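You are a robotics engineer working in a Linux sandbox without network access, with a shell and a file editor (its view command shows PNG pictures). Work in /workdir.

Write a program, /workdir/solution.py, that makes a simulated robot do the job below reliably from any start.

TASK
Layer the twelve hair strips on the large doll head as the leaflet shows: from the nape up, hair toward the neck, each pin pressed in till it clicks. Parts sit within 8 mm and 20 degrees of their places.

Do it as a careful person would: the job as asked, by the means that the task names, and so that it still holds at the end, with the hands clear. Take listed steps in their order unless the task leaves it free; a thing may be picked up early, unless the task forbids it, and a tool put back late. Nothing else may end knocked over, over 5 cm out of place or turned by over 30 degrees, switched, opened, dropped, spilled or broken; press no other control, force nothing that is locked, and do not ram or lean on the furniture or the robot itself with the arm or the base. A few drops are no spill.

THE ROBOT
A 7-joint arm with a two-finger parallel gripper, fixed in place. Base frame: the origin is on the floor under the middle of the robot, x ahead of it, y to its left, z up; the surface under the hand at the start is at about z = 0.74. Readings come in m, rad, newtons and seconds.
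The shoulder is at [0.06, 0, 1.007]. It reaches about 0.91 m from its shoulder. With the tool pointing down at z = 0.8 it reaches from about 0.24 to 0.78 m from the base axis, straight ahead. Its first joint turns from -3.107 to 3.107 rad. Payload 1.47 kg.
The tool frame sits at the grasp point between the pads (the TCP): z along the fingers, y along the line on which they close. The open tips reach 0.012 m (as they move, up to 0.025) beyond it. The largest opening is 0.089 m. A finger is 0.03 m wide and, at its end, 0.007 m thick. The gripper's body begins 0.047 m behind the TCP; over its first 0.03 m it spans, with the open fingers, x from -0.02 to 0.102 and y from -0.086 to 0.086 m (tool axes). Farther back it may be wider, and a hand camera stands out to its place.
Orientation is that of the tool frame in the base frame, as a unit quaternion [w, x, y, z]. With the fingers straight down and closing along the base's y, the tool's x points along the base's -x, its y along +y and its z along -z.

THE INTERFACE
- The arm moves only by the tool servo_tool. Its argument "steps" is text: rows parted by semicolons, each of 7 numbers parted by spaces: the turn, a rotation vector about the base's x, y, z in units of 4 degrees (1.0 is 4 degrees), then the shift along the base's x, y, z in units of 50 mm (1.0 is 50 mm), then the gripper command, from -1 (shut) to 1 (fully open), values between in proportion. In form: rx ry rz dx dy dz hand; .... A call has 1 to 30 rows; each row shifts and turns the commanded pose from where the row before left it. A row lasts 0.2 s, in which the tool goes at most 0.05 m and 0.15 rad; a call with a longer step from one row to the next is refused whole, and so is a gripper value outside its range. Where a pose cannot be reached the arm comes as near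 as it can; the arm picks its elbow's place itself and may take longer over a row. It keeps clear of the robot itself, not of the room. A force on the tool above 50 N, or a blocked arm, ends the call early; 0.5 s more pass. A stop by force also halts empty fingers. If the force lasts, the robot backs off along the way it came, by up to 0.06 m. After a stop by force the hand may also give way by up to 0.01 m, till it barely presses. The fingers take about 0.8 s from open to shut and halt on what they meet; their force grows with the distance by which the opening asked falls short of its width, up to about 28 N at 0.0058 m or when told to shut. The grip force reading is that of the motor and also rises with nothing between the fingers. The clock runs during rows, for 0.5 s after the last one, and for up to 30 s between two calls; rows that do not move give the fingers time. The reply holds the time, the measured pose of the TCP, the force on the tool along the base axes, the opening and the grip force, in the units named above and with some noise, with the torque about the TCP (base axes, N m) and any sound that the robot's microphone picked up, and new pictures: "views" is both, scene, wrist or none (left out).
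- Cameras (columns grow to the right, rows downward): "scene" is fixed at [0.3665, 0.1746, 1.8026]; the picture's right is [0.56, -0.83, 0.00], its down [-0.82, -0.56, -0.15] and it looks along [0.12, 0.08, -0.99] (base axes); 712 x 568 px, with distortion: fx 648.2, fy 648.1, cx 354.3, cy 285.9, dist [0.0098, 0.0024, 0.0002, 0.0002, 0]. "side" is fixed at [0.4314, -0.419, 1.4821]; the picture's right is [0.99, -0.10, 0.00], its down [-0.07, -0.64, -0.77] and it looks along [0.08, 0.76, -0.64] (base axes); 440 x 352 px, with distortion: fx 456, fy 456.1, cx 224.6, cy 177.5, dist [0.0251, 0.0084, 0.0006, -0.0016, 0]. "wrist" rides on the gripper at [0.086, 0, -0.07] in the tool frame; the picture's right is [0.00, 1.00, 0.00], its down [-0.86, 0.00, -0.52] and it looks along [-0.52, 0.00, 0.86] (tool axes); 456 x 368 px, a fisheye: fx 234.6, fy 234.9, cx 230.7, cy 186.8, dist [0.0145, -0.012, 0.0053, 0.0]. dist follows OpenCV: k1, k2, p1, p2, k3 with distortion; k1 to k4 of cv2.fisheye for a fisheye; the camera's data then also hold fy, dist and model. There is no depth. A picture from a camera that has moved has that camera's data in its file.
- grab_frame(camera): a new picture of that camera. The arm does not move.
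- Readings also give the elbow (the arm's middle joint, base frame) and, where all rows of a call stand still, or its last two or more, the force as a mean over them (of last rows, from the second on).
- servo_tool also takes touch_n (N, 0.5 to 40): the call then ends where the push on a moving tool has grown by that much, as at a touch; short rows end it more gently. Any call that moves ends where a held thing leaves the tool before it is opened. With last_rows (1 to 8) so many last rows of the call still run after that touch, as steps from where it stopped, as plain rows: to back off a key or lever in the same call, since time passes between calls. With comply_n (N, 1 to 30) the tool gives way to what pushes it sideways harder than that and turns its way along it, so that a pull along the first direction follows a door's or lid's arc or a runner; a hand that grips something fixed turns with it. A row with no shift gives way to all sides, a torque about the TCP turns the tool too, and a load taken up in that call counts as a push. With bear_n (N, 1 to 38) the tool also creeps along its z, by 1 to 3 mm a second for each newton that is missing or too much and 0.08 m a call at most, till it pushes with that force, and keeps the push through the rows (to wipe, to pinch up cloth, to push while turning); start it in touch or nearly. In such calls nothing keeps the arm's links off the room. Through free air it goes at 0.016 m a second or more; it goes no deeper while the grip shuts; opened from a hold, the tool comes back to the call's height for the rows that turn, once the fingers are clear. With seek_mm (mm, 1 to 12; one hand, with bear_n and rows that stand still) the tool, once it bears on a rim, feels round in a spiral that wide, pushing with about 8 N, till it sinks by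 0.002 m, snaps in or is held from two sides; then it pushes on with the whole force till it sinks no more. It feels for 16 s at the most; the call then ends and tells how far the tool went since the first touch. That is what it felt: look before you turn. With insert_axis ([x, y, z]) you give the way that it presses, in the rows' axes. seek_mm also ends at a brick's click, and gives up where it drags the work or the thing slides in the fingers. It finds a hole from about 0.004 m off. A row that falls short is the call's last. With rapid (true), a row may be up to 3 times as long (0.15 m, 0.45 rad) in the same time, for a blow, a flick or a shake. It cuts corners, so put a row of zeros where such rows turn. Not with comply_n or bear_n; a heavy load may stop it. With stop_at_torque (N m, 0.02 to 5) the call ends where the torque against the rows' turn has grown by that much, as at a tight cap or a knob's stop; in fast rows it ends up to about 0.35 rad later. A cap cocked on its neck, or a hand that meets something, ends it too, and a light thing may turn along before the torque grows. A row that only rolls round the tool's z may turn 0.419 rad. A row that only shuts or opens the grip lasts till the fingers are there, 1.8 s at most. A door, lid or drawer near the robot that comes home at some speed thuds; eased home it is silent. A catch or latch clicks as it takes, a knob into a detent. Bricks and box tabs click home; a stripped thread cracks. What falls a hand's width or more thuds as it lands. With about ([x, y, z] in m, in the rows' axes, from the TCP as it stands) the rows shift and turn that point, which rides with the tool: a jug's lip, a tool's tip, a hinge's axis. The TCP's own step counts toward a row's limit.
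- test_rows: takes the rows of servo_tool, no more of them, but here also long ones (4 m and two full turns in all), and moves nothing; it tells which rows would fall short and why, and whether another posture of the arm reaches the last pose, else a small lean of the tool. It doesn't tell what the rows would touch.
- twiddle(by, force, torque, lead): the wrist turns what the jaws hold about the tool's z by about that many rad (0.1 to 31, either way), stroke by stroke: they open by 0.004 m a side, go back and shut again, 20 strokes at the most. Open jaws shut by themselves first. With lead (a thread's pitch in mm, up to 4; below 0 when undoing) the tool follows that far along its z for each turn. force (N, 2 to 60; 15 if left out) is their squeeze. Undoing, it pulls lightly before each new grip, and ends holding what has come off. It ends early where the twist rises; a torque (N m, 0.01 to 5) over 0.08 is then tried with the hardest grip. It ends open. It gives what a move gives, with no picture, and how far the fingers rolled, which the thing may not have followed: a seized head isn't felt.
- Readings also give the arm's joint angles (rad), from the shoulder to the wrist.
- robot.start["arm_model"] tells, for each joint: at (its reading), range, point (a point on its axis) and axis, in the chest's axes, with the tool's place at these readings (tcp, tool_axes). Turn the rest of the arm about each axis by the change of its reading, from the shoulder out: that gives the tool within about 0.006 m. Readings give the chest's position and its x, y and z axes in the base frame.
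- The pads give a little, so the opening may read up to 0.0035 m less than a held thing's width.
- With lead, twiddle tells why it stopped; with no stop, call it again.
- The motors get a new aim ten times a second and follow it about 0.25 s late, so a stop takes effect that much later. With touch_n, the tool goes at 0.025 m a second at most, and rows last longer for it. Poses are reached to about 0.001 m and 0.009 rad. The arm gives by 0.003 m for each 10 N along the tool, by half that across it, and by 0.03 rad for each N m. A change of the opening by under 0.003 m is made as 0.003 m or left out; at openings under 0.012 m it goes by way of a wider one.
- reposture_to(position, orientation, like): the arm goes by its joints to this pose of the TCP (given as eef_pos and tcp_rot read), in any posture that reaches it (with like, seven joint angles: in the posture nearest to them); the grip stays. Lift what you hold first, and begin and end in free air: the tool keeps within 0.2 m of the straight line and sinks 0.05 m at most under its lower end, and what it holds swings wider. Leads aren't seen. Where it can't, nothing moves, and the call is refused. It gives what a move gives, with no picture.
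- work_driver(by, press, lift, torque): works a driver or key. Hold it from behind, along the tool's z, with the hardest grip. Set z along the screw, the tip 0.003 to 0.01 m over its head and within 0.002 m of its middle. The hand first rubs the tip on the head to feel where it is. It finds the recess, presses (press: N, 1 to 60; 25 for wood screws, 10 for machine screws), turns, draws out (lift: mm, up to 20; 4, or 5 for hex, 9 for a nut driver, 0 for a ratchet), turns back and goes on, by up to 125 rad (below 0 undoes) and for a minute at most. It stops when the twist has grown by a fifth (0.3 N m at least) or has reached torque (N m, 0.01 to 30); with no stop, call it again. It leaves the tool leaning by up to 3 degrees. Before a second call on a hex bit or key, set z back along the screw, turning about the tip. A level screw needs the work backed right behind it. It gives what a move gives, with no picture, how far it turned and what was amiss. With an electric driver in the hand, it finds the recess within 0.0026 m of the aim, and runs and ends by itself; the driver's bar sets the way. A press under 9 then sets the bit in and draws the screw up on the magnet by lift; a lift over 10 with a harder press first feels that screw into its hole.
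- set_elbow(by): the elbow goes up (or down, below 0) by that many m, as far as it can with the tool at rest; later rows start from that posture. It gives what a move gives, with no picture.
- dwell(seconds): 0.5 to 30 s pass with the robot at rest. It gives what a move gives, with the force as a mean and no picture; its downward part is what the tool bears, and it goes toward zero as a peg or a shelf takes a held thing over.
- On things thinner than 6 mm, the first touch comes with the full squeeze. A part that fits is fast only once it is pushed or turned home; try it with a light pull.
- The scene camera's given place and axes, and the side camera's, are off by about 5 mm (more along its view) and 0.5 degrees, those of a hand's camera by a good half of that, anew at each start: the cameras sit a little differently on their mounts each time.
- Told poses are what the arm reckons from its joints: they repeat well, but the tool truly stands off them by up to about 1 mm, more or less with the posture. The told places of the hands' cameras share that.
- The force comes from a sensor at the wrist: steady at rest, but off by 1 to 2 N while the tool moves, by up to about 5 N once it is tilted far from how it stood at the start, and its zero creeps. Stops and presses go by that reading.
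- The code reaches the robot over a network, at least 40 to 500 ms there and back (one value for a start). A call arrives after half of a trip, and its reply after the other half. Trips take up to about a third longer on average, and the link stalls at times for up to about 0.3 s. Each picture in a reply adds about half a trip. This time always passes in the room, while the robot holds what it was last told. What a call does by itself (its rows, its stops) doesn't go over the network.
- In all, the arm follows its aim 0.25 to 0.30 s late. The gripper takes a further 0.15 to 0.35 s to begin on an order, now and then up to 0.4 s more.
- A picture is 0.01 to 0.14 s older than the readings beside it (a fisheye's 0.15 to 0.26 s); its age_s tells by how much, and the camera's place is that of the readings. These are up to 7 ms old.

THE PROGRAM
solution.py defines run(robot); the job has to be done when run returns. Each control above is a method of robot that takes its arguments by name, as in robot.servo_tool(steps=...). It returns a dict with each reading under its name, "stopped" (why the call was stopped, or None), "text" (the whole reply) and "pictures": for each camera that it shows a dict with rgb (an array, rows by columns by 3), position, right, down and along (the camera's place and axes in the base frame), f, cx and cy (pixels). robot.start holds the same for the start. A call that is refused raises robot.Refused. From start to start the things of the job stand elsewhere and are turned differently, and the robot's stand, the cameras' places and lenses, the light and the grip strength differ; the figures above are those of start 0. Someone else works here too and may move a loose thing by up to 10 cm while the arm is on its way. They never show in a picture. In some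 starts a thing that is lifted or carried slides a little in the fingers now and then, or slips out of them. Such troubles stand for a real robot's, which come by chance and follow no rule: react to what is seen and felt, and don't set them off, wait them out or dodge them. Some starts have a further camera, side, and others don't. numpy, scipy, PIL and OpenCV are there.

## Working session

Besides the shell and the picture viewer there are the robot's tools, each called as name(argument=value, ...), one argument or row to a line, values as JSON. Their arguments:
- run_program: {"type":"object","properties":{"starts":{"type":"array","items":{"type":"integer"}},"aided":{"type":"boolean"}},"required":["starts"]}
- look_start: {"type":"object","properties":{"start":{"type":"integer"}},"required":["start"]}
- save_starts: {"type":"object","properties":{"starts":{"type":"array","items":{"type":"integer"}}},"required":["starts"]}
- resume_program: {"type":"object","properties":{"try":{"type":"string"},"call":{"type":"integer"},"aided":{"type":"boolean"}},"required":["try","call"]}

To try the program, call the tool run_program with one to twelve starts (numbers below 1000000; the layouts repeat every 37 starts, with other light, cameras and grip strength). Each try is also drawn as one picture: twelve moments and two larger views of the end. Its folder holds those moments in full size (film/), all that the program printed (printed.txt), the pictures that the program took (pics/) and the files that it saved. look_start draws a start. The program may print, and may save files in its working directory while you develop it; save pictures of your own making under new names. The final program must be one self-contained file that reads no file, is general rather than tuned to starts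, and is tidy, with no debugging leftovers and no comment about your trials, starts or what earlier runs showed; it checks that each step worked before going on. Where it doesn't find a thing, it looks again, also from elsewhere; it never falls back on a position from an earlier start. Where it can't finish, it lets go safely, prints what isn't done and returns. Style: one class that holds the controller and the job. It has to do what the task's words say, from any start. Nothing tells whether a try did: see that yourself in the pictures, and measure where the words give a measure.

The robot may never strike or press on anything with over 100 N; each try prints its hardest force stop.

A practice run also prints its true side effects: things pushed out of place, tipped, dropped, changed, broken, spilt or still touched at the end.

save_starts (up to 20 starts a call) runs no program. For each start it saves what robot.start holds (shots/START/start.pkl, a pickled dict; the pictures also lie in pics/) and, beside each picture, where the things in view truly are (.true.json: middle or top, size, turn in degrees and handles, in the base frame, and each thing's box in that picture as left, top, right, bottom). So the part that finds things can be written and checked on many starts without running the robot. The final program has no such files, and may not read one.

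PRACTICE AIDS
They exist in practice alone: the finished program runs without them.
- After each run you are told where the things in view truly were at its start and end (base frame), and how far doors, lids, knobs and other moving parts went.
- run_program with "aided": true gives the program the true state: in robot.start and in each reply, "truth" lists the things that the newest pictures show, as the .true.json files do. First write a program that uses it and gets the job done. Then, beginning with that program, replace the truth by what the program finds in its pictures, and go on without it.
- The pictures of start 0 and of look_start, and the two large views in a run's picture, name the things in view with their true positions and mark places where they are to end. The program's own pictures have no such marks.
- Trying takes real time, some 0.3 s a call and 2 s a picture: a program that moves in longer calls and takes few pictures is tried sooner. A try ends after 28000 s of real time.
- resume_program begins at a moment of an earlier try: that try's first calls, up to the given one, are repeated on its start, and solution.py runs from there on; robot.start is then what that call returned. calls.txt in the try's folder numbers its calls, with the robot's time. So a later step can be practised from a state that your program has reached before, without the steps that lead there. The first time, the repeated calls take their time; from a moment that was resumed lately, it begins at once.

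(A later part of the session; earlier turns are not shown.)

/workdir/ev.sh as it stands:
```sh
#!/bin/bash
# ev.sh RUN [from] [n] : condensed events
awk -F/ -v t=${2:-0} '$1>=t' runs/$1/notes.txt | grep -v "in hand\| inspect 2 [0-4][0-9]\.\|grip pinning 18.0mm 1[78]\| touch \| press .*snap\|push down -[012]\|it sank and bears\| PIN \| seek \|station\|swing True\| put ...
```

run_program(
  starts=[129,130,131,141,145,142,133,113,116,120,123,124],
)

```text
start 129: the program ran to its end; ended at 2179 s after 1203 calls; force stops 0; side effects: none; picture: runs/021_start129/film.png
truly, at the start (base frame, m): pinned hair strip middle [0.745, 0.459, 0.744], turned 31.0 degrees; pinned hair strip middle [0.572, 0.457, 0.744], turned 51.0 degrees; pinned hair strip middle [0.483, 0.292, 0.75], turned 59.0 degrees; pinned hair strip middle [0.691, 0.189, 0.744], turned 41.0 degrees; pinned hair strip middle [0.623, 0.341, 0.748], turned -129.0 degrees; pinned hair strip middle [0.494, 0.382, 0.748], turned 158.0 degrees; pinned hair strip middle [0.463, 0.095, 0.744], turned 3.0 degrees; pinned hair strip middle [0.488, 0.192, 0.748], turned 118.0 degrees; pinned hair strip middle [0.79, 0.289, 0.744], turned -142.0 degrees; pinned hair strip middle [0.762, 0.025, 0.74], turned -93.0 degrees; pinned hair strip middle [0.707, 0.267, 0.744], turned -42.0 degrees; pinned hair strip middle [0.791, 0.162, 0.748], turned -12.0 degrees
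truly, at the end (base frame, m): pinned hair strip middle [0.622, 0.248, 0.895], turned -90.0 degrees; pinned hair strip middle [0.564, 0.279, 0.869], turned -104.0 degrees; pinned hair strip middle [0.564, 0.218, 0.869], turned -76.0 degrees; pinned hair strip middle [0.603, 0.213, 0.886], turned -79.0 degrees; pinned hair strip middle [0.626, 0.286, 0.882], turned -103.0 degrees; pinned hair strip middle [0.582, 0.28, 0.881], turned -98.0 degrees; pinned hair strip middle [0.562, 0.248, 0.876], turned -90.0 degrees; pinned hair strip middle [0.6, 0.248, 0.895], turned -89.0 degrees; pinned hair strip middle [0.603, 0.283, 0.886], turned -100.0 degrees; pinned hair strip middle [0.582, 0.216, 0.881], turned -81.0 degrees; pinned hair strip middle [0.579, 0.248, 0.889], turned -90.0 degrees; pinned hair strip middle [0.626, 0.21, 0.882], turned -76.0 degrees; leaflet middle [0.946, 0.248, 0.873], turned -90.0 degrees; lace card middle [0.645, 0.522, 0.748], turned 3.0 degrees; doll eye box middle [0.535, 0.52, 0.748], turned -6.0 degrees; doll hairbrush middle [0.771, 0.52, 0.748], turned -2.0 degrees
truly, parts that move: teal mailer right inner wall turns from 90 (shut) to 0 (open) degrees: 0 at the start, 0 to 0 on the way, 0 at the end; teal mailer right wall top turns from 90 (shut) to 0 (open) degrees: 0 at the start, 0 to 0 on the way, 0 at the end; teal mailer right front ear turns from 90 (shut) to 0 (open) degrees: -0 at the start, -0 to -0 on the way, -0 at the end
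All twelve strips are pinned.
cpu 388

start 130: the program ran to its end; ended at 1742 s after 1029 calls; force stops 0; side effects: none; picture: runs/021_start130/film.png
truly, at the start (base frame, m): pinned hair strip middle [0.44, 0.712, 0.756], turned -135.0 degrees; pinned hair strip middle [0.59, 0.555, 0.744], turned 168.0 degrees; pinned hair strip middle [0.387, 0.752, 0.744], turned 48.0 degrees; pinned hair strip middle [0.302, 0.661, 0.744], turned 178.0 degrees; pinned hair strip middle [0.512, 0.531, 0.744], turned 87.0 degrees; pinned hair strip middle [0.495, 0.643, 0.744], turned -70.0 degrees; pinned hair strip middle [0.261, 0.439, 0.744], turned -53.0 degrees; pinned hair strip middle [0.632, 0.394, 0.744], turned -162.0 degrees; pinned hair strip middle [0.544, 0.304, 0.751], turned -56.0 degrees; pinned hair strip middle [0.481, 0.447, 0.744], turned -119.0 degrees; pinned hair strip middle [0.444, 0.551, 0.744], turned -61.0 degrees; pinned hair strip middle [0.644, 0.508, 0.756], turned 45.0 degrees
truly, at the end (base frame, m): pinned hair strip middle [0.382, 0.503, 0.882], turned -58.0 degrees; pinned hair strip middle [0.391, 0.459, 0.895], turned -45.0 degrees; pinned hair strip middle [0.406, 0.474, 0.895], turned -45.0 degrees; pinned hair strip middle [0.355, 0.468, 0.881], turned -55.0 degrees; pinned hair strip middle [0.343, 0.455, 0.868], turned -60.0 degrees; pinned hair strip middle [0.363, 0.431, 0.876], turned -46.0 degrees; pinned hair strip middle [0.4, 0.423, 0.881], turned -36.0 degrees; pinned hair strip middle [0.386, 0.411, 0.869], turned -32.0 degrees; pinned hair strip middle [0.368, 0.485, 0.886], turned -55.0 degrees; pinned hair strip middle [0.417, 0.436, 0.886], turned -36.0 degrees; pinned hair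 strip middle [0.375, 0.444, 0.889], turned -46.0 degrees; pinned hair strip middle [0.436, 0.45, 0.882], turned -31.0 degrees; leaflet middle [0.635, 0.703, 0.873], turned -45.0 degrees; lace card middle [0.228, 0.684, 0.748], turned 48.0 degrees; doll eye box middle [0.152, 0.605, 0.748], turned 39.0 degrees; doll hairbrush middle [0.319, 0.771, 0.748], turned 43.0 degrees
truly, parts that move: teal mailer right inner wall turns from 90 (shut) to 0 (open) degrees: 0 at the start, 0 to 0 on the way, 0 at the end; teal mailer right wall top turns from 90 (shut) to 0 (open) degrees: 0 at the start, 0 to 0 on the way, 0 at the end; teal mailer right lid wing turns from 90 (shut) to 0 (open) degrees: 0 at the start, 0 to 0 on the way, 0 at the end
All twelve strips are pinned.
cpu 242

start 131: the program ran to its end; ended at 1418 s after 760 calls; force stops 0; side effects: none; picture: runs/021_start131/film.png
truly, at the start (base frame, m): pinned hair strip middle [0.332, 0.433, 0.744], turned 135.0 degrees; pinned hair strip middle [0.536, 0.397, 0.751], turned 49.0 degrees; pinned hair strip middle [0.41, 0.424, 0.744], turned -133.0 degrees; pinned hair strip middle [0.442, 0.475, 0.744], turned -89.0 degrees; pinned hair strip middle [0.266, 0.391, 0.748], turned -79.0 degrees; pinned hair strip middle [0.122, 0.388, 0.744], turned 162.0 degrees; pinned hair strip middle [0.471, 0.193, 0.744], turned 126.0 degrees; pinned hair strip middle [0.317, 0.225, 0.744], turned 123.0 degrees; pinned hair strip middle [0.213, 0.318, 0.744], turned 157.0 degrees; pinned hair strip middle [0.586, 0.268, 0.744], turned -30.0 degrees; pinned hair strip middle [0.266, 0.553, 0.744], turned 110.0 degrees; pinned hair strip middle [0.426, 0.314, 0.744], turned 4.0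 degrees; cracked eye middle [0.559, 0.078, 0.757], turned -45.0 degrees; face plate middle [0.686, 0.028, 0.818], turned -45.0 degrees
truly, at the end (base frame, m): pinned hair strip middle [0.284, 0.327, 0.881], turned -54.0 degrees; pinned hair strip middle [0.316, 0.27, 0.869], turned -31.0 degrees; pinned hair strip middle [0.305, 0.302, 0.889], turned -45.0 degrees; pinned hair strip middle [0.329, 0.282, 0.881], turned -37.0 degrees; pinned hair strip middle [0.335, 0.333, 0.895], turned -46.0 degrees; pinned hair strip middle [0.346, 0.295, 0.886], turned -35.0 degrees; pinned hair strip middle [0.32, 0.317, 0.895], turned -45.0 degrees; pinned hair strip middle [0.311, 0.362, 0.882], turned -59.0 degrees; pinned hair strip middle [0.297, 0.344, 0.886], turned -55.0 degrees; pinned hair strip middle [0.293, 0.29, 0.876], turned -45.0 degrees; pinned hair strip middle [0.273, 0.313, 0.869], turned -59.0 degrees; pinned hair strip middle [0.365, 0.309, 0.882], turned -32.0 degrees; leaflet middle [0.568, 0.556, 0.873], turned -45.0 degrees; lace card middle [0.158, 0.542, 0.748], turned 48.0 degrees; doll eye box middle [0.081, 0.463, 0.748], turned 39.0 degrees; doll hairbrush middle [0.248, 0.63, 0.748], turned 43.0 degrees
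truly, parts that move: teal mailer right inner wall turns from 90 (shut) to 0 (open) degrees: 0 at the start, 0 to 0 on the way, 0 at the end; teal mailer right wall top turns from 90 (shut) to 0 (open) degrees: 0 at the start, 0 to 0 on the way, 0 at the end
All twelve strips are pinned.
cpu 228

start 141: the program ran to its end; ended at 1403 s after 837 calls; force stops 0; side effects: none; picture: runs/021_start141/film.png
truly, at the start (base frame, m): pinned hair strip middle [0.62, 0.282, 0.744], turned -56.0 degrees; pinned hair strip middle [0.501, 0.538, 0.751], turned 9.0 degrees; pinned hair strip middle [0.402, 0.326, 0.748], turned -22.0 degrees; pinned hair strip middle [0.28, 0.365, 0.744], turned -26.0 degrees; pinned hair strip middle [0.412, 0.189, 0.747], turned -171.0 degrees; pinned hair strip middle [0.643, 0.375, 0.744], turned 161.0 degrees; pinned hair strip middle [0.488, 0.398, 0.744], turned 115.0 degrees; pinned hair strip middle [0.557, 0.366, 0.744], turned 69.0 degrees; pinned hair strip middle [0.524, 0.093, 0.744], turned -142.0 degrees; pinned hair strip middle [0.606, 0.437, 0.744], turned 120.0 degrees; pinned hair strip middle [0.708, 0.175, 0.74], turned 137.0 degrees; pinned hair strip middle [0.56, 0.204, 0.751], turned 36.0 degrees; doll eye box middle [0.258, 0.428, 0.748], turned 39.0 degrees; teal mailer right front ear middle [0.117, 0.56, 0.741], turned to -0.0 degrees (shut 90.0, open 0.0); teal mailer right inner wall middle [0.25, 0.563, 0.741], turned to 0.0 degrees (shut 90.0, open 0.0); teal mailer right wall top middle [0.222, 0.591, 0.741], turned to 0.0 degrees (shut 90.0, open 0.0)
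truly, at the end (base frame, m): pinned hair strip middle [0.523, 0.259, 0.886], turned -35.0 degrees; pinned hair strip middle [0.506, 0.246, 0.881], turned -36.0 degrees; pinned hair strip middle [0.542, 0.273, 0.882], turned -32.0 degrees; pinned hair strip middle [0.482, 0.267, 0.889], turned -45.0 degrees; pinned hair strip middle [0.474, 0.308, 0.886], turned -55.0 degrees; pinned hair strip middle [0.493, 0.234, 0.869], turned -31.0 degrees; pinned hair strip middle [0.497, 0.282, 0.895], turned -45.0 degrees; pinned hair strip middle [0.461, 0.291, 0.881], turned -54.0 degrees; pinned hair strip middle [0.45, 0.277, 0.869], turned -58.0 degrees; pinned hair strip middle [0.469, 0.254, 0.876], turned -44.0 degrees; pinned hair strip middle [0.488, 0.327, 0.882], turned -58.0 degrees; pinned hair strip middle [0.512, 0.297, 0.895], turned -45.0 degrees; leaflet middle [0.741, 0.526, 0.873], turned -45.0 degrees; lace card middle [0.334, 0.507, 0.748], turned 48.0 degrees; doll eye box middle [0.258, 0.428, 0.748], turned 39.0 degrees; doll hairbrush middle [0.425, 0.595, 0.748], turned 43.0 degrees
truly, parts that move: teal mailer right front ear turns from 90 (shut) to 0 (open) degrees: -0 at the start, -0 to -0 on the way, -0 at the end; teal mailer right inner wall turns from 90 (shut) to 0 (open) degrees: 0 at the start, 0 to 0 on the way, 0 at the end; teal mailer right wall top turns from 90 (shut) to 0 (open) degrees: 0 at the start, 0 to 0 on the way, 0 at the end; teal mailer right lid wing turns from 90 (shut) to 0 (open) degrees: 0 at the start, 0 to 0 on the way, 0 at the end
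All twelve strips are pinned.
cpu 227

start 145: the program ran to its end; ended at 1622 s after 982 calls; force stops 0; side effects: none; picture: runs/021_start145/film.png
truly, at the start (base frame, m): pinned hair strip middle [0.606, 0.064, 0.744], turned -62.0 degrees; pinned hair strip middle [0.462, 0.04, 0.748], turned -46.0 degrees; pinned hair strip middle [0.643, -0.093, 0.744], turned 67.0 degrees; pinned hair strip middle [0.329, -0.081, 0.744], turned -63.0 degrees; pinned hair strip middle [0.324, 0.061, 0.744], turned -165.0 degrees; pinned hair strip middle [0.414, -0.053, 0.751], turned 179.0 degrees; pinned hair strip middle [0.502, -0.338, 0.751], turned 150.0 degrees; pinned hair strip middle [0.351, -0.328, 0.749], turned 157.0 degrees; pinned hair strip middle [0.488, -0.235, 0.744], turned -166.0 degrees; pinned hair strip middle [0.549, -0.086, 0.744], turned -105.0 degrees; pinned hair strip middle [0.332, -0.16, 0.748], turned -162.0 degrees; pinned hair strip middle [0.579, -0.183, 0.744], turned 36.0 degrees; doll eye box middle [0.385, 0.12, 0.748], turned -6.0 degrees; lace card middle [0.495, 0.122, 0.748], turned 3.0 degrees; teal mailer right inner wall middle [0.475, 0.222, 0.741], turned to 0.0 degrees (shut 90.0, open 0.0); teal mailer right front ear middle [0.378, 0.314, 0.741], turned to -0.0 degrees (shut 90.0, open 0.0)
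truly, at the end (base frame, m): pinned hair strip middle [0.432, -0.184, 0.881], turned -81.0 degrees; pinned hair strip middle [0.453, -0.117, 0.886], turned -101.0 degrees; pinned hair strip middle [0.45, -0.151, 0.895], turned -91.0 degrees; pinned hair strip middle [0.43, -0.152, 0.889], turned -90.0 degrees; pinned hair strip middle [0.412, -0.152, 0.876], turned -90.0 degrees; pinned hair strip middle [0.476, -0.114, 0.882], turned -103.0 degrees; pinned hair strip middle [0.414, -0.182, 0.869], turned -77.0 degrees; pinned hair strip middle [0.454, -0.188, 0.885], turned -76.0 degrees; pinned hair strip middle [0.472, -0.152, 0.895], turned -90.0 degrees; pinned hair strip middle [0.432, -0.12, 0.881], turned -99.0 degrees; pinned hair strip middle [0.476, -0.19, 0.882], turned -76.0 degrees; pinned hair strip middle [0.414, -0.121, 0.869], turned -105.0 degrees; leaflet middle [0.796, -0.152, 0.873], turned -90.0 degrees; lace card middle [0.495, 0.122, 0.748], turned 3.0 degrees; doll eye box middle [0.385, 0.12, 0.748], turned -6.0 degrees; doll hairbrush middle [0.621, 0.12, 0.748], turned -2.0 degrees
truly, parts that move: teal mailer right inner wall turns from 90 (shut) to 0 (open) degrees: 0 at the start, 0 to 0 on the way, 0 at the end; teal mailer right front ear turns from 90 (shut) to 0 (open) degrees: -0 at the start, -0 to -0 on the way, -0 at the end; teal mailer right wall top turns from 90 (shut) to 0 (open) degrees: 0 at the start, 0 to 0 on the way, 0 at the end
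All twelve strips are pinned.
cpu 291

start 142: the program ran to its end; ended at 1334 s after 799 calls; force stops 0; side effects: none; picture: runs/021_start142/film.png
truly, at the start (base frame, m): pinned hair strip middle [0.446, 0.493, 0.744], turned 179.0 degrees; pinned hair strip middle [0.27, 0.719, 0.744], turned -54.0 degrees; pinned hair strip middle [0.193, 0.61, 0.744], turned -31.0 degrees; pinned hair strip middle [0.394, 0.573, 0.744], turned -153.0 degrees; pinned hair strip middle [0.188, 0.457, 0.744], turned -36.0 degrees; pinned hair strip middle [0.21, 0.398, 0.75], turned 138.0 degrees; pinned hair strip middle [0.379, 0.378, 0.751], turned 48.0 degrees; pinned hair strip middle [0.532, 0.544, 0.748], turned 83.0 degrees; pinned hair strip middle [0.305, 0.345, 0.744], turned -39.0 degrees; pinned hair strip middle [0.545, 0.426, 0.754], turned -164.0 degrees; pinned hair strip middle [0.496, 0.357, 0.748], turned -167.0 degrees; pinned hair strip middle [0.457, 0.609, 0.744], turned 120.0 degrees; cracked eye middle [0.559, 0.219, 0.757], turned -45.0 degrees; face plate middle [0.686, 0.17, 0.818], turned -45.0 degrees; blue eye middle [0.68, 0.189, 0.804], turned -45.0 degrees; blue eye middle [0.705, 0.163, 0.804], turned -45.0 degrees
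truly, at the end (base frame, m): pinned hair strip middle [0.293, 0.431, 0.876], turned -44.0 degrees; pinned hair strip middle [0.273, 0.454, 0.869], turned -59.0 degrees; pinned hair strip middle [0.284, 0.468, 0.881], turned -55.0 degrees; pinned hair strip middle [0.32, 0.458, 0.895], turned -44.0 degrees; pinned hair strip middle [0.316, 0.411, 0.869], turned -31.0 degrees; pinned hair strip middle [0.311, 0.504, 0.882], turned -60.0 degrees; pinned hair strip middle [0.335, 0.474, 0.895], turned -45.0 degrees; pinned hair strip middle [0.365, 0.45, 0.882], turned -33.0 degrees; pinned hair strip middle [0.297, 0.485, 0.886], turned -56.0 degrees; pinned hair strip middle [0.347, 0.436, 0.886], turned -35.0 degrees; pinned hair strip middle [0.329, 0.423, 0.881], turned -36.0 degrees; leaflet middle [0.569, 0.7, 0.873], turned -45.0 degrees; lace card middle [0.158, 0.684, 0.748], turned 48.0 degrees; doll eye box middle [0.081, 0.605, 0.748], turned 39.0 degrees; doll hairbrush middle [0.248, 0.771, 0.748], turned 43.0 degrees; cracked eye middle [0.559, 0.219, 0.757], turned -45.0 degrees
truly, parts that move: teal mailer right inner wall turns from 90 (shut) to 0 (open) degrees: 0 at the start, 0 to 0 on the way, 0 at the end; teal mailer right wall top turns from 90 (shut) to 0 (open) degrees: 0 at the start, 0 to 0 on the way, 0 at the end
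All twelve strips are pinned.
cpu 197

start 133: the program ran to its end; ended at 1144 s after 651 calls; force stops 0; side effects: none; picture: runs/021_start133/film.png
truly, at the start (base frame, m): pinned hair strip middle [0.231, 0.462, 0.744], turned -47.0 degrees; pinned hair strip middle [0.415, 0.376, 0.744], turned -139.0 degrees; pinned hair strip middle [0.352, 0.444, 0.751], turned -146.0 degrees; pinned hair strip middle [0.466, 0.344, 0.744], turned -50.0 degrees; pinned hair strip middle [0.235, 0.267, 0.744], turned -52.0 degrees; pinned hair strip middle [0.201, 0.374, 0.752], turned 93.0 degrees; pinned hair strip middle [0.536, 0.326, 0.748], turned -71.0 degrees; pinned hair strip middle [0.557, 0.206, 0.744], turned -15.0 degrees; pinned hair strip middle [0.446, 0.463, 0.744], turned -178.0 degrees; pinned hair strip middle [0.345, 0.169, 0.744], turned 17.0 degrees; pinned hair strip middle [0.509, 0.425, 0.744], turned -159.0 degrees; pinned hair strip middle [0.609, 0.331, 0.756], turned 45.0 degrees; cracked eye middle [0.594, 0.042, 0.757], turned -45.0 degrees
truly, at the end (base frame, m): pinned hair strip middle [0.308, 0.278, 0.869], turned -59.0 degrees; pinned hair strip middle [0.332, 0.309, 0.886], turned -57.0 degrees; pinned hair strip middle [0.364, 0.246, 0.881], turned -38.0 degrees; pinned hair strip middle [0.341, 0.267, 0.889], turned -44.0 degrees; pinned hair strip middle [0.4, 0.274, 0.883], turned -34.0 degrees; pinned hair strip middle [0.347, 0.327, 0.882], turned -58.0 degrees; pinned hair strip middle [0.32, 0.291, 0.881], turned -55.0 degrees; pinned hair strip middle [0.37, 0.298, 0.895], turned -47.0 degrees; pinned hair strip middle [0.351, 0.235, 0.869], turned -32.0 degrees; pinned hair strip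 middle [0.381, 0.26, 0.886], turned -37.0 degrees; pinned hair strip middle [0.328, 0.254, 0.876], turned -46.0 degrees; pinned hair strip middle [0.355, 0.282, 0.895], turned -45.0 degrees; leaflet middle [0.599, 0.526, 0.873], turned -45.0 degrees; lace card middle [0.193, 0.507, 0.748], turned 48.0 degrees; doll eye box middle [0.117, 0.428, 0.748], turned 39.0 degrees; doll hairbrush middle [0.283, 0.595, 0.748], turned 43.0 degrees
truly, parts that move: teal mailer right inner wall turns from 90 (shut) to 0 (open) degrees: 0 at the start, 0 to 0 on the way, 0 at the end; teal mailer right wall top turns from 90 (shut) to 0 (open) degrees: 0 at the start, 0 to 0 on the way, 0 at the end
All twelve strips are pinned.
cpu 147

start 113: the program ran to its end; ended at 990 s after 618 calls; force stops 0; side effects: none; picture: runs/021_start113/film.png
truly, at the start (base frame, m): pinned hair strip middle [0.337, 0.553, 0.744], turned 149.0 degrees; pinned hair strip middle [0.071, 0.634, 0.751], turned 50.0 degrees; pinned hair strip middle [0.242, 0.661, 0.744], turned 84.0 degrees; pinned hair strip middle [0.218, 0.603, 0.744], turned -70.0 degrees; pinned hair strip middle [0.052, 0.34, 0.744], turned -104.0 degrees; pinned hair strip middle [0.05, 0.393, 0.744], turned -114.0 degrees; pinned hair strip middle [0.185, 0.532, 0.744], turned -109.0 degrees; pinned hair strip middle [0.333, 0.381, 0.744], turned -118.0 degrees; pinned hair strip middle [0.456, 0.422, 0.744], turned -19.0 degrees; pinned hair strip middle [0.172, 0.338, 0.744], turned 176.0 degrees; pinned hair strip middle [0.45, 0.336, 0.744], turned -159.0 degrees; pinned hair strip middle [0.456, 0.579, 0.747], turned 140.0 degrees; cracked eye middle [0.59, 0.45, 0.757],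 turned 0.0 degrees
truly, at the end (base frame, m): pinned hair strip middle [0.289, 0.476, 0.883], turned 12.0 degrees; pinned hair strip middle [0.22, 0.432, 0.881], turned -9.0 degrees; pinned hair strip middle [0.284, 0.432, 0.881], turned 9.0 degrees; pinned hair strip middle [0.252, 0.43, 0.889], turned 0.0 degrees; pinned hair strip middle [0.287, 0.453, 0.886], turned 10.0 degrees; pinned hair strip middle [0.217, 0.453, 0.886], turned -10.0 degrees; pinned hair strip middle [0.252, 0.45, 0.895], turned 0.0 degrees; pinned hair strip middle [0.214, 0.476, 0.882], turned -13.0 degrees; pinned hair strip middle [0.252, 0.412, 0.876], turned 0.0 degrees; pinned hair strip middle [0.221, 0.414, 0.869], turned -14.0 degrees; pinned hair strip middle [0.283, 0.414, 0.869], turned 14.0 degrees; pinned hair strip middle [0.252, 0.472, 0.895], turned 1.0 degrees; leaflet middle [0.252, 0.796, 0.873], turned 0.0 degrees; lace card middle [-0.022, 0.495, 0.748], turned 93.0 degrees; doll eye box middle [-0.02, 0.385, 0.748], turned 84.0 degrees; doll hairbrush middle [-0.02, 0.621, 0.748], turned 88.0 degrees
truly, parts that move: teal mailer right inner wall turns from 90 (shut) to 0 (open) degrees: 0 at the start, 0 to 0 on the way, 0 at the end; teal mailer right wall top turns from 90 (shut) to 0 (open) degrees: 0 at the start, 0 to 0 on the way, 0 at the end; teal mailer right back ear turns from 90 (shut) to 0 (open) degrees: 0 at the start, 0 to 0 on the way, 0 at the end
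All twelve strips are pinned.
cpu 98

start 116: the program ran to its end; ended at 1088 s after 637 calls; force stops 0; side effects: none; picture: runs/021_start116/film.png
truly, at the start (base frame, m): pinned hair strip middle [0.615, -0.058, 0.756], turned -180.0 degrees; pinned hair strip middle [0.537, -0.025, 0.751], turned -19.0 degrees; pinned hair strip middle [0.39, 0.006, 0.744], turned 138.0 degrees; pinned hair strip middle [0.601, -0.121, 0.744], turned -117.0 degrees; pinned hair strip middle [0.421, -0.087, 0.755], turned -146.0 degrees; pinned hair strip middle [0.306, -0.018, 0.751], turned 36.0 degrees; pinned hair strip middle [0.535, -0.278, 0.744], turned -34.0 degrees; pinned hair strip middle [0.597, -0.22, 0.744], turned 117.0 degrees; pinned hair strip middle [0.337, -0.281, 0.744], turned 58.0 degrees; pinned hair strip middle [0.303, -0.126, 0.744], turned 50.0 degrees; pinned hair strip middle [0.535, -0.195, 0.744], turned 12.0 degrees; pinned hair strip middle [0.573, -0.403, 0.744], turned -22.0 degrees; lace card middle [0.445, 0.072, 0.748], turned 3.0 degrees; doll eye box middle [0.335, 0.07, 0.748], turned -6.0 degrees; leaflet middle [0.746, -0.202, 0.873], turned -90.0 degrees
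truly, at the end (base frame, m): pinned hair strip middle [0.403, -0.237, 0.886], turned -79.0 degrees; pinned hair strip middle [0.364, -0.233, 0.869], turned -76.0 degrees; pinned hair strip middle [0.4, -0.202, 0.895], turned -90.0 degrees; pinned hair strip middle [0.38, -0.202, 0.889], turned -90.0 degrees; pinned hair strip middle [0.426, -0.164, 0.882], turned -104.0 degrees; pinned hair strip middle [0.382, -0.234, 0.881], turned -82.0 degrees; pinned hair strip middle [0.364, -0.171, 0.869], turned -104.0 degrees; pinned hair strip middle [0.362, -0.202, 0.876], turned -91.0 degrees; pinned hair strip middle [0.422, -0.202, 0.895], turned -90.0 degrees; pinned hair strip middle [0.382, -0.171, 0.881], turned -97.0 degrees; pinned hair strip middle [0.403, -0.167, 0.886], turned -101.0 degrees; pinned hair strip middle [0.426, -0.24, 0.882], turned -76.0 degrees; leaflet middle [0.746, -0.202, 0.873], turned -90.0 degrees; lace card middle [0.445, 0.072, 0.748], turned 3.0 degrees; doll eye box middle [0.335, 0.07, 0.748], turned -6.0 degrees; doll hairbrush middle [0.571, 0.07, 0.748], turned -2.0 degrees
truly, parts that move: teal mailer right inner wall turns from 90 (shut) to 0 (open) degrees: 0 at the start, 0 to 0 on the way, 0 at the end; teal mailer right wall top turns from 90 (shut) to 0 (open) degrees: 0 at the start, 0 to 0 on the way, 0 at the end
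All twelve strips are pinned.
cpu 125

start 120: the program ran to its end; ended at 1185 s after 735 calls; force stops 0; side effects: none; picture: runs/021_start120/film.png
truly, at the start (base frame, m): pinned hair strip middle [0.412, 0.234, 0.744], turned -169.0 degrees; pinned hair strip middle [0.367, 0.382, 0.744], turned 151.0 degrees; pinned hair strip middle [0.471, 0.307, 0.744], turned 127.0 degrees; pinned hair strip middle [0.428, 0.346, 0.756], turned -135.0 degrees; pinned hair strip middle [0.622, 0.369, 0.744], turned 42.0 degrees; pinned hair strip middle [0.572, 0.409, 0.744], turned 143.0 degrees; pinned hair strip middle [0.557, 0.02, 0.748], turned 102.0 degrees; pinned hair strip middle [0.314, 0.217, 0.744], turned 178.0 degrees; pinned hair strip middle [0.724, 0.151, 0.744], turned -21.0 degrees; pinned hair strip middle [0.6, 0.311, 0.744], turned -56.0 degrees; pinned hair strip middle [0.679, 0.302, 0.744], turned -37.0 degrees; pinned hair strip middle [0.65, 0.202, 0.751], turned 75.0 degrees
truly, at the end (base frame, m): pinned hair strip middle [0.488, 0.256, 0.882], turned -58.0 degrees; pinned hair strip middle [0.482, 0.196, 0.889], turned -46.0 degrees; pinned hair strip middle [0.474, 0.237, 0.886], turned -55.0 degrees; pinned hair strip middle [0.512, 0.226, 0.895], turned -45.0 degrees; pinned hair strip middle [0.469, 0.184, 0.876], turned -46.0 degrees; pinned hair strip middle [0.461, 0.221, 0.881], turned -55.0 degrees; pinned hair strip middle [0.496, 0.211, 0.895], turned -46.0 degrees; pinned hair strip middle [0.493, 0.164, 0.869], turned -31.0 degrees; pinned hair strip middle [0.523, 0.189, 0.886], turned -36.0 degrees; pinned hair strip middle [0.449, 0.207, 0.869], turned -59.0 degrees; pinned hair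 strip middle [0.506, 0.175, 0.881], turned -36.0 degrees; pinned hair strip middle [0.542, 0.202, 0.882], turned -32.0 degrees; leaflet middle [0.741, 0.455, 0.873], turned -45.0 degrees; lace card middle [0.334, 0.436, 0.748], turned 48.0 degrees; doll eye box middle [0.258, 0.357, 0.748], turned 39.0 degrees; doll hairbrush middle [0.425, 0.524, 0.748], turned 43.0 degrees
truly, parts that move: teal mailer right inner wall turns from 90 (shut) to 0 (open) degrees: 0 at the start, 0 to 0 on the way, 0 at the end; teal mailer right wall top turns from 90 (shut) to 0 (open) degrees: 0 at the start, 0 to 0 on the way, 0 at the end
All twelve strips are pinned.
cpu 135

start 123: the program ran to its end; ended at 1145 s after 688 calls; force stops 0; side effects: none; picture: runs/021_start123/film.png
truly, at the start (base frame, m): pinned hair strip middle [0.773, 0.249, 0.751], turned 45.0 degrees; pinned hair strip middle [0.54, 0.44, 0.755], turned 71.0 degrees; pinned hair strip middle [0.327, 0.198, 0.744], turned 37.0 degrees; pinned hair strip middle [0.504, 0.082, 0.75], turned 164.0 degrees; pinned hair strip middle [0.426, 0.133, 0.75], turned 58.0 degrees; pinned hair strip middle [0.478, 0.27, 0.751], turned -179.0 degrees; pinned hair strip middle [0.668, 0.311, 0.744], turned 155.0 degrees; pinned hair strip middle [0.804, 0.194, 0.751], turned -171.0 degrees; pinned hair strip middle [0.579, 0.272, 0.744], turned -83.0 degrees; pinned hair strip middle [0.533, 0.004, 0.744], turned -105.0 degrees; pinned hair strip middle [0.72, 0.111, 0.751], turned -123.0 degrees; pinned hair strip middle [0.571, 0.08, 0.748], turned -25.0 degrees; doll eye box middle [0.293, 0.322, 0.748], turned 39.0 degrees; lace card middle [0.37, 0.401, 0.748], turned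 48.0 degrees; teal mailer right inner wall middle [0.285, 0.457, 0.741], turned to 0.0 degrees (shut 90.0, open 0.0); teal mailer right front ear middle [0.152, 0.454, 0.741], turned to -0.0 degrees (shut 90.0, open 0.0)
truly, at the end (base frame, m): pinned hair strip middle [0.547, 0.191, 0.895], turned -45.0 degrees; pinned hair strip middle [0.532, 0.175, 0.895], turned -44.0 degrees; pinned hair strip middle [0.505, 0.148, 0.876], turned -45.0 degrees; pinned hair strip middle [0.517, 0.161, 0.889], turned -45.0 degrees; pinned hair strip middle [0.541, 0.14, 0.881], turned -36.0 degrees; pinned hair strip middle [0.577, 0.167, 0.882], turned -30.0 degrees; pinned hair strip middle [0.485, 0.172, 0.868], turned -60.0 degrees; pinned hair strip middle [0.524, 0.22, 0.882], turned -57.0 degrees; pinned hair strip middle [0.496, 0.186, 0.881], turned -56.0 degrees; pinned hair strip middle [0.559, 0.153, 0.886], turned -35.0 degrees; pinned hair strip middle [0.528, 0.129, 0.869], turned -33.0 degrees; pinned hair strip middle [0.51, 0.202, 0.886], turned -55.0 degrees; leaflet middle [0.776, 0.42, 0.873], turned -45.0 degrees; lace card middle [0.37, 0.401, 0.748], turned 48.0 degrees; doll eye box middle [0.293, 0.322, 0.748], turned 39.0 degrees; doll hairbrush middle [0.46, 0.489, 0.748], turned 43.0 degrees
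truly, parts that move: teal mailer right inner wall turns from 90 (shut) to 0 (open) degrees: 0 at the start, 0 to 0 on the way, 0 at the end; teal mailer right front ear turns from 90 (shut) to 0 (open) degrees: -0 at the start, -0 to -0 on the way, -0 at the end; teal mailer right wall top turns from 90 (shut) to 0 (open) degrees: 0 at the start, 0 to 0 on the way, 0 at the end; teal mailer right lid wing turns from 90 (shut) to 0 (open) degrees: 0 at the start, 0 to 0 on the way, 0 at the end
All twelve strips are pinned.
cpu 143

start 124: the program ran to its end; ended at 1364 s after 739 calls; force stops 0; side effects: none; picture: runs/021_start124/film.png
truly, at the start (base frame, m): pinned hair strip middle [0.62, 0.024, 0.744], turned 19.0 degrees; pinned hair strip middle [0.647, -0.091, 0.744], turned 82.0 degrees; pinned hair strip middle [0.515, 0.199, 0.748], turned 105.0 degrees; pinned hair strip middle [0.597, 0.242, 0.756], turned 180.0 degrees; pinned hair strip middle [0.457, 0.274, 0.748], turned 119.0 degrees; pinned hair strip middle [0.44, 0.191, 0.744], turned -117.0 degrees; pinned hair strip middle [0.444, -0.005, 0.744], turned -17.0 degrees; pinned hair strip middle [0.667, 0.183, 0.744], turned 3.0 degrees; pinned hair strip middle [0.509, 0.019, 0.744], turned -47.0 degrees; pinned hair strip middle [0.723, 0.187, 0.744], turned 96.0 degrees; pinned hair strip middle [0.663, 0.117, 0.744], turned 94.0 degrees; pinned hair strip middle [0.716, 0.054, 0.744], turned 77.0 degrees
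truly, at the end (base frame, m): pinned hair strip middle [0.532, 0.13, 0.881], turned -99.0 degrees; pinned hair strip middle [0.55, 0.098, 0.895], turned -90.0 degrees; pinned hair strip middle [0.553, 0.132, 0.886], turned -98.0 degrees; pinned hair strip middle [0.576, 0.06, 0.882], turned -77.0 degrees; pinned hair strip middle [0.576, 0.136, 0.882], turned -104.0 degrees; pinned hair strip middle [0.512, 0.098, 0.876], turned -91.0 degrees; pinned hair strip middle [0.514, 0.068, 0.869], turned -78.0 degrees; pinned hair strip middle [0.53, 0.098, 0.889], turned -90.0 degrees; pinned hair strip middle [0.572, 0.098, 0.895], turned -90.0 degrees; pinned hair strip middle [0.553, 0.063, 0.886], turned -80.0 degrees; pinned hair strip middle [0.532, 0.066, 0.881], turned -80.0 degrees; pinned hair strip middle [0.514, 0.128, 0.869], turned -103.0 degrees; leaflet middle [0.896, 0.098, 0.873], turned -90.0 degrees; lace card middle [0.595, 0.372, 0.748], turned 3.0 degrees; doll eye box middle [0.485, 0.37, 0.748], turned -6.0 degrees; doll hairbrush middle [0.721, 0.37, 0.748], turned -2.0 degrees
truly, parts that move: teal mailer right inner wall turns from 90 (shut) to 0 (open) degrees: 0 at the start, 0 to 0 on the way, 0 at the end; teal mailer right wall top turns from 90 (shut) to 0 (open) degrees: 0 at the start, 0 to 0 on the way, 0 at the end
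All twelve strips are pinned.
cpu 161
```

```bash
cd /workdir; grep "heard\|STOP\|NO CLICK\|UNPIN\|blocked\|go failed" runs/021*/notes.txt | grep -v "it sank" | sed 's/runs.021_start//; s/.notes.txt//; s/the commanded pose is now the measured one//' | cut -c1-150; for r in runs/021*; do echo $r $(grep -c " PIN " $r/notes.txt) $(grep -c " CARRY " $r/notes.txt) $(grep -c " PUSH " $r/notes.txt) $(grep -c " search " $r/notes.txt) $(grep -c " seek " $r/notes.txt) $(grep review $r/notes.txt | tail -1 | cut -d' ' -f3-); done
```

```text
124:765/407    STOP the held thing left the tool;  [-0.2 -0.8 -0.2] 0.0mm
124:765/407    go failed [0.599, 0.165, 0.959] [0.713, 0.068, 0.937] [-0.026, 0.745, 0.077, 1.068, 0.194, 1.372, -2.173]
130:620/364    STOP stopped in row 1: the held thing left the tool;  [0.7 -1.0 0.2] 0.0mm
130:620/364    go failed [0.544, 0.489, 0.807] [0.537, 0.494, 0.792] [0.935, 0.967, -0.073, 1.115, -0.278, 1.073, 1.78]
130:825/490    STOP stopped in row 5: the held thing left the tool;  [1.3 -0.2 0.3] 0.0mm
130:1172/694    STOP stopped in row 5: the held thing left the tool;  [0.6 -1.2 0.0mm] 0.0mm
130:1200/712    STOP stopped in row 3: the arm was blocked (arm near the robot's body);  [1.0 -1.1 0.1] 13.9mm
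130:1200/712    go failed [0.144, 0.557, 0.787] [0.144, 0.556, 0.802] [1.895, 0.799, -0.14, 1.653, -1.012, 1.316, 2.58]
130:1223/721    STOP stopped in row 21: the held thing left the tool;  [0.6 -1.4 0.4] 0.0mm
130:1223/721    go failed [0.512, 0.586, 0.798] [0.425, 0.615, 0.827] [1.62, 1.082, -0.564, 1.22, -0.689, 0.946, 1.143]
131:738/402    STOP stopped in row 1: the held thing left the tool;  [0.4 -0.5 1.1] 0.0mm
133:935/525 press -4.1mm [6.4 2.4 16.4] NO CLICK
141:335/198    STOP the held thing left the tool;  [-0.9 -0.3 2.4] 0.0mm
141:335/198     heard: thud latched 4
141:335/198    go failed [0.493, 0.278, 0.981] [0.64, 0.22, 0.946] [0.422, 0.435, -0.052, 1.557, -0.042, 1.031, 1.58]
145:143/85    STOP the held thing left the tool;  [-0.6 -1.5 2.1] 0.0mm
145:143/85    go failed [0.401, -0.152, 0.967] [0.581, -0.118, 0.892] [-0.351, 0.401, 0.075, 1.714, 0.14, 1.182, -2.389]
145:1251/737    STOP the held thing left the tool;  [-0.1 -2.1 5.6] 0.0mm
145:1251/737    go failed [0.61, -0.097, 0.801] [0.525, -0.27, 0.96] [-0.775, 0.553, 0.073, 1.339, 0.4, 1.649, -2.644]
runs/021_start113 12 4 0 1 1 [9, 18, 9, 18, 36, 18, 18, 36, 18, 9, 36, 9] [0, 0, 0, 0, 0, 0, 0, 0, 0, 0, 0, 0]
runs/021_start116 12 5 0 1 1 [9, 18, 9, 18, 36, 18, 18, 36, 18, 9, 27, 9] [0, 0, 0, 0, 0, 0, 0, 0, 0, 0, 0, 0]
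runs/021_start120 12 6 1 1 3 [9, 18, 9, 18, 36, 18, 18, 36, 18, 9, 36, 9] [0, 0, 0, 0, 0, 0, 0, 0, 0, 0, 0, 0]
runs/021_start123 12 6 1 1 4 [9, 18, 9, 18, 36, 18, 18, 36, 18, 9, 27, 9] [0, 0, 0, 0, 0, 0, 0, 0, 0, 0, 0, 0]
runs/021_start124 13 5 2 2 2 [9, 18, 9, 18, 36, 18, 18, 36, 18, 9, 36, 9] [0, 0, 0, 0, 0, 0, 0, 0, 0, 0, 0, 0]
runs/021_start129 12 9 18 1 4 [9, 18, 9, 18, 36, 18, 18, 36, 18, 9, 36, 9] [0, 0, 0, 0, 0, 0, 0, 0, 0, 0, 0, 0]
runs/021_start130 13 14 2 3 2 [9, 18, 9, 18, 36, 18, 18, 36, 18, 9, 36, 9] [0, 0, 0, 0, 0, 0, 0, 0, 0, 0, 0, 0]
runs/021_start131 12 5 6 1 0 [9, 18, 9, 18, 36, 18, 18, 36, 18, 9, 36, 9] [0, 0, 0, 0, 0, 0, 0, 0, 0, 0, 0, 0]
runs/021_start133 13 4 1 1 6 [9, 18, 9, 18, 36, 18, 18, 36, 18, 9, 36, 9] [0, 0, 0, 0, 0, 0, 0, 0, 0, 0, 0, 0]
runs/021_start141 13 7 3 2 0 [9, 18, 9, 18, 36, 18, 18, 36, 18, 9, 36, 9] [0, 0, 0, 0, 0, 0, 0, 0, 0, 0, 0, 0]
runs/021_start142 12 8 3 1 1 [9, 18, 9, 18, 36, 18, 18, 36, 18, 9, 36, 9] [0, 0, 0, 0, 0, 0, 0, 0, 0, 0, 0, 0]
runs/021_start145 13 9 7 3 1 [9, 18, 9, 18, 36, 18, 18, 36, 18, 9, 36, 9] [0, 0, 0, 0, 0, 0, 0, 0, 0, 0, 0, 0]
```

View /workdir/runs/021_start142/film.png

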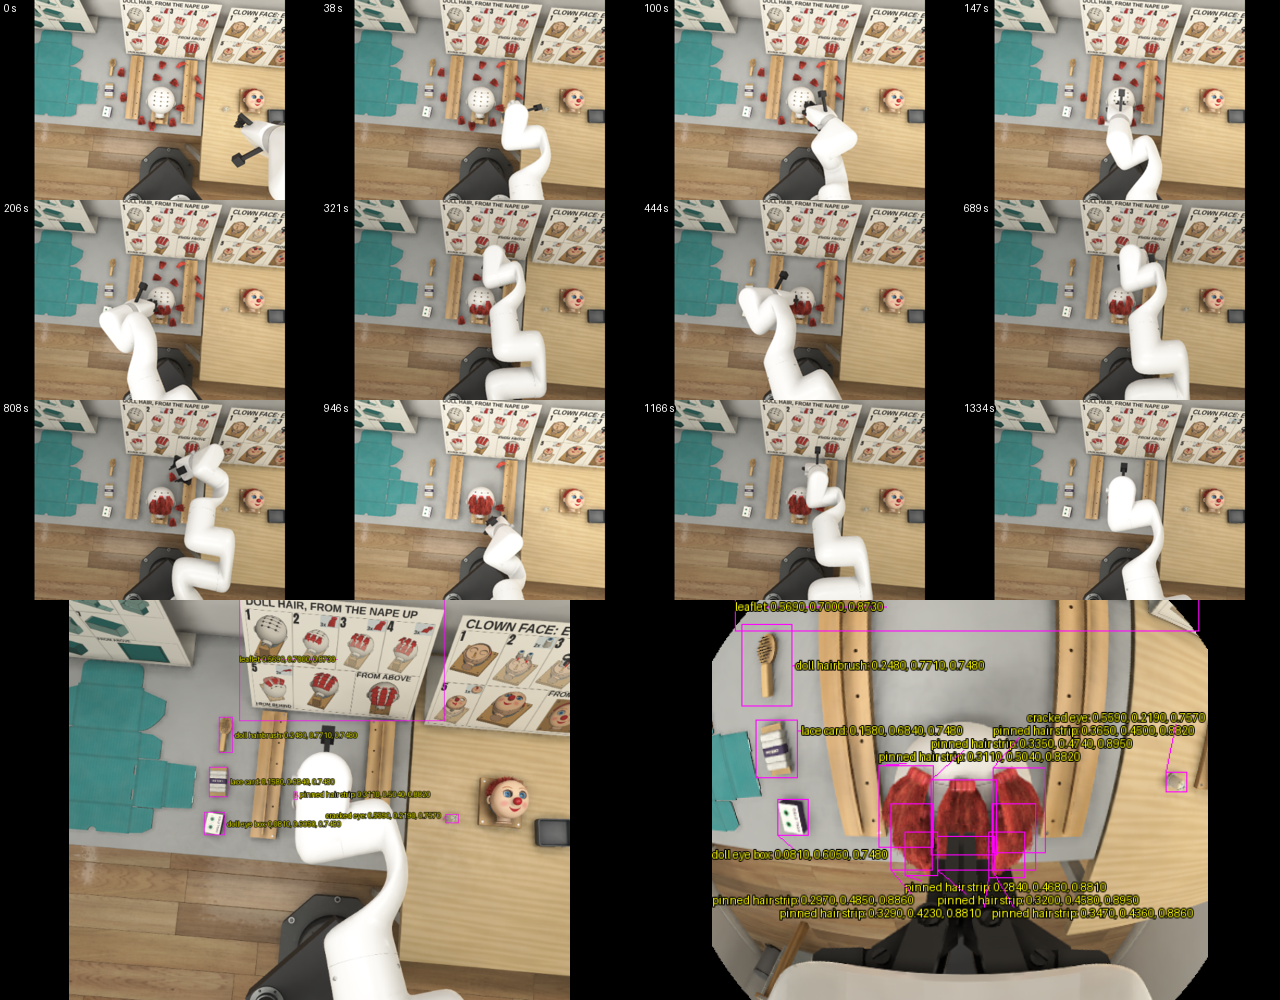

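```bash
cd /workdir; ./ev.sh 021_start130 560 70; awk '($1>=706 && $1<=722)' runs/021_start130/full.txt | cut -c1-175; ./ev.sh 021_start133 880 12
```

```text
620/364    STOP stopped in row 1: the held thing left the tool; the coanded pose is now the measured one [0.7 
620/364    go failed [0.544, 0.489, 0.807] [0.537, 0.494, 0.792] [0.935, 0.967, -0.073, 1.115, -0.278, 1.073, 
657/394 search 7 5 [27, 28, 29, 30, 33, 35, 53]
747/446 CARRY at [-9, -218, 11] hair -12 tilt 172 hand -40,-6 cost 7.0 pin
776/462 put t18
799/475 inspect 2 inf None <471.9 603.5 743.8 y-105 t18>
807/481 inspect 3 inf None <471.9 603.5 743.8 y-105 t18>
807/481   nearby <482.2 647.9 751.4 y88 t172> 39.4
807/481 CARRY at [189, 69, 11] hair 133 tilt 172 hand -40,8 cost 7.4 pin
825/490    STOP stopped in row 5: the held thing left the tool; the coanded pose is now the measured one [1.3 
848/506 CARRY at [46, -73, 4] hair 106 tilt 18 hand 42,-1 cost 2.0 end
968/578 CARRY at [200, -72, 4] hair 34 tilt 17 hand 28,2 cost 2.5 hair
1073/639 PUSH at [196, 210, 4] hair -86 tilt 18 hand 42,10 cost -3.8 z1 [-116.0, -31.0]
1091/646 pushed [-7.7 -14.7 2.0] [1.2 -0.4 0.7]
1111/660 inspect 2 50.6 <485.9 648.1 751.6 y87 t171> <482.2 647.9 751.4 y88 t172>
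1118/664 inspect 3 42.1 <486.0 648.3 751.5 y87 t172> <482.2 647.9 751.4 y88 t172>
1118/664 CARRY at [192, 66, 11] hair 132 tilt 172 fails 1 hand -20,7 cost 10.7 pin
1140/675 put t172
1157/687 CARRY at [-60, 211, 11] hair -1 tilt 172 hand -42,5 cost 6.3 pin
1172/694    STOP stopped in row 5: the held thing left the tool; the coanded pose is now the measured one [0.6
1191/707 CARRY at [-65, 217, 12] hair 9 tilt 171 fails 1 hand 63,-8 cost 6.8 pin
1200/712    STOP stopped in row 3: the arm was blocked (arm near the robot's body); the coanded pose is now th
1200/712    go failed [0.144, 0.557, 0.787] [0.144, 0.556, 0.802] [1.895, 0.799, -0.14, 1.653, -1.012, 1.316, 
1200/712 CARRY at [-65, 217, 12] hair 9 tilt 171 fails 2 hand -41,9 cost 7.9 pin
1223/721    STOP stopped in row 21: the held thing left the tool; the coanded pose is now the measured one [0.
1223/721    swing False [1.28, 1.2, -0.25, 0.96, -1.16, 1.06, 2.19] [1.62, 1.082, -0.564, 1.22, -0.689, 0.946,
1223/721    go failed [0.512, 0.586, 0.798] [0.425, 0.615, 0.827] [1.62, 1.082, -0.564, 1.22, -0.689, 0.946, 1
1276/759 search 4 8 [24, 27, 28, 31]
1360/805 CARRY at [205, -144, 15] hair -90 tilt 9 hand -16,-1 cost 3.3 length
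1488/871 PUSH at [190, 208, 4] hair -83 tilt 18 hand 14,27 cost -4.8 z1 [-120.0, 0.0]
1516/881 pushed [-83.2 -83.5 -1.5] [1.9 0.5 2.9]
1535/896 inspect 2 inf None <325.8 688.3 743.9 y52 t18>
1543/901 inspect 3 30.3 <302.0 660.9 743.7 y54 t18> <325.8 688.3 743.9 y52 t18>
1611/944 CARRY at [206, 144, 15] hair 90 tilt 5 hand 43,1 cost 7.7 length
1735/1021 review [9, 18, 9, 18, 36, 18, 18, 36, 18, 9, 36, 9] [0, 0, 0, 0, 0, 0, 0, 0, 0, 0, 0, 0]
706 1190.7 [0.1458 0.5721 0.8211] [1.25, 0.6, 0.07, 1.65, 0.35, 1.02, 1.1] [ 0.  -1.1 -0.4] 0.0139 
708 1194.2 [0.1458 0.5721 0.8212] [1.25, 0.6, 0.07, 1.65, 0.35, 1.02, 1.1] [ 0.01 -1.1  -0.37] 0.0139 
709 1195.2 [0.146  0.5724 0.8306] [1.25, 0.58, 0.07, 1.65, 0.35, 1.03, 1.11] [ 0.  -1.  -0.3] 0.0139 
710 1197.8 [0.1394 0.5714 0.8772] [1.91, 0.65, -0.15, 1.67, -1.01, 1.33, 2.55] [ 0.4 -1.1  0.7] 0.0139 
711 1198.8 [0.1442 0.557  0.8268] [1.9, 0.75, -0.14, 1.66, -1.01, 1.34, 2.55] [ 0.8 -1.2  0.3] 0.0139 
712 1199.9 [0.1442 0.5555 0.8017] [1.9, 0.8, -0.14, 1.65, -1.01, 1.32, 2.58] [ 1.  -1.1  0.1] 0.0139 stopped in row 3: the arm was blocked (arm near the robot's 
713 1202.7 [0.1442 0.5564 0.8029] [1.9, 0.8, -0.14, 1.65, -1.01, 1.32, 2.58] [ 0.66 -1.11  0.41] 0.0139 
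714 1203.7 [0.1446 0.5558 0.8227] [1.9, 0.75, -0.14, 1.67, -1.01, 1.33, 2.55] [ 0.6 -1.4  0.1] 0.0139 
715 1208.2 [0.1604 0.5598 0.8288] [1.7, 0.65, -0.07, 1.63, -0.72, 1.2, -0.68] [ 0.4 -1.3  0. ] 0.0139 
716 1209.2 [0.1605 0.5597 0.7987] [1.7, 0.71, -0.07, 1.63, -0.74, 1.16, -0.64] [ 0.4 -1.4  0.1] 0.0139 
717 1211.5 [0.179  0.5565 0.778 ] [1.67, 0.74, -0.08, 1.65, -0.76, 1.11, -0.63] [ 0.2 -1.4  0.1] 0.0139 
718 1212.7 [0.1789 0.5566 0.7782] [1.67, 0.74, -0.08, 1.65, -0.76, 1.11, -0.63] [ 0.21 -1.39  0.05] 0.004 
719 1214.3 [0.1788 0.5568 0.7917] [1.67, 0.71, -0.08, 1.65, -0.75, 1.13, -0.65] [ 0.2 -1.4 -0.1] 0.004 
720 1218.4 [0.1787 0.5562 0.831 ] [1.66, 0.64, -0.07, 1.66, -0.74, 1.18, -0.69] [ 0.4 -1.5 -0.4] 0.004 
721 1223.4 [0.4252 0.6148 0.8266] [1.62, 1.08, -0.56, 1.22, -0.69, 0.95, 1.14] [ 0.6 -1.4  0.4] 0.0 stopped in row 21: the held thing left the tool; the command
722 1224.2 [0.4252 0.6148 0.8266] [1.62, 1.08, -0.56, 1.22, -0.69, 0.95, 1.14] [ 0.59 -1.39  0.34] 0.0 
935/525 press -4.1 [6.4 2.4 16.4] NO CLICK
939/527 drawn out 6.0 [0.1 0.3 -0.2] 18.0 10
1029/574 CARRY at [-53, 174, 11] hair -41 tilt 7 hand 3,6 cost 2.7 hair
1137/646 review [9, 18, 9, 18, 36, 18, 18, 36, 18, 9, 36, 9] [0, 0, 0, 0, 0, 0, 0, 0, 0, 0, 0, 0]
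```

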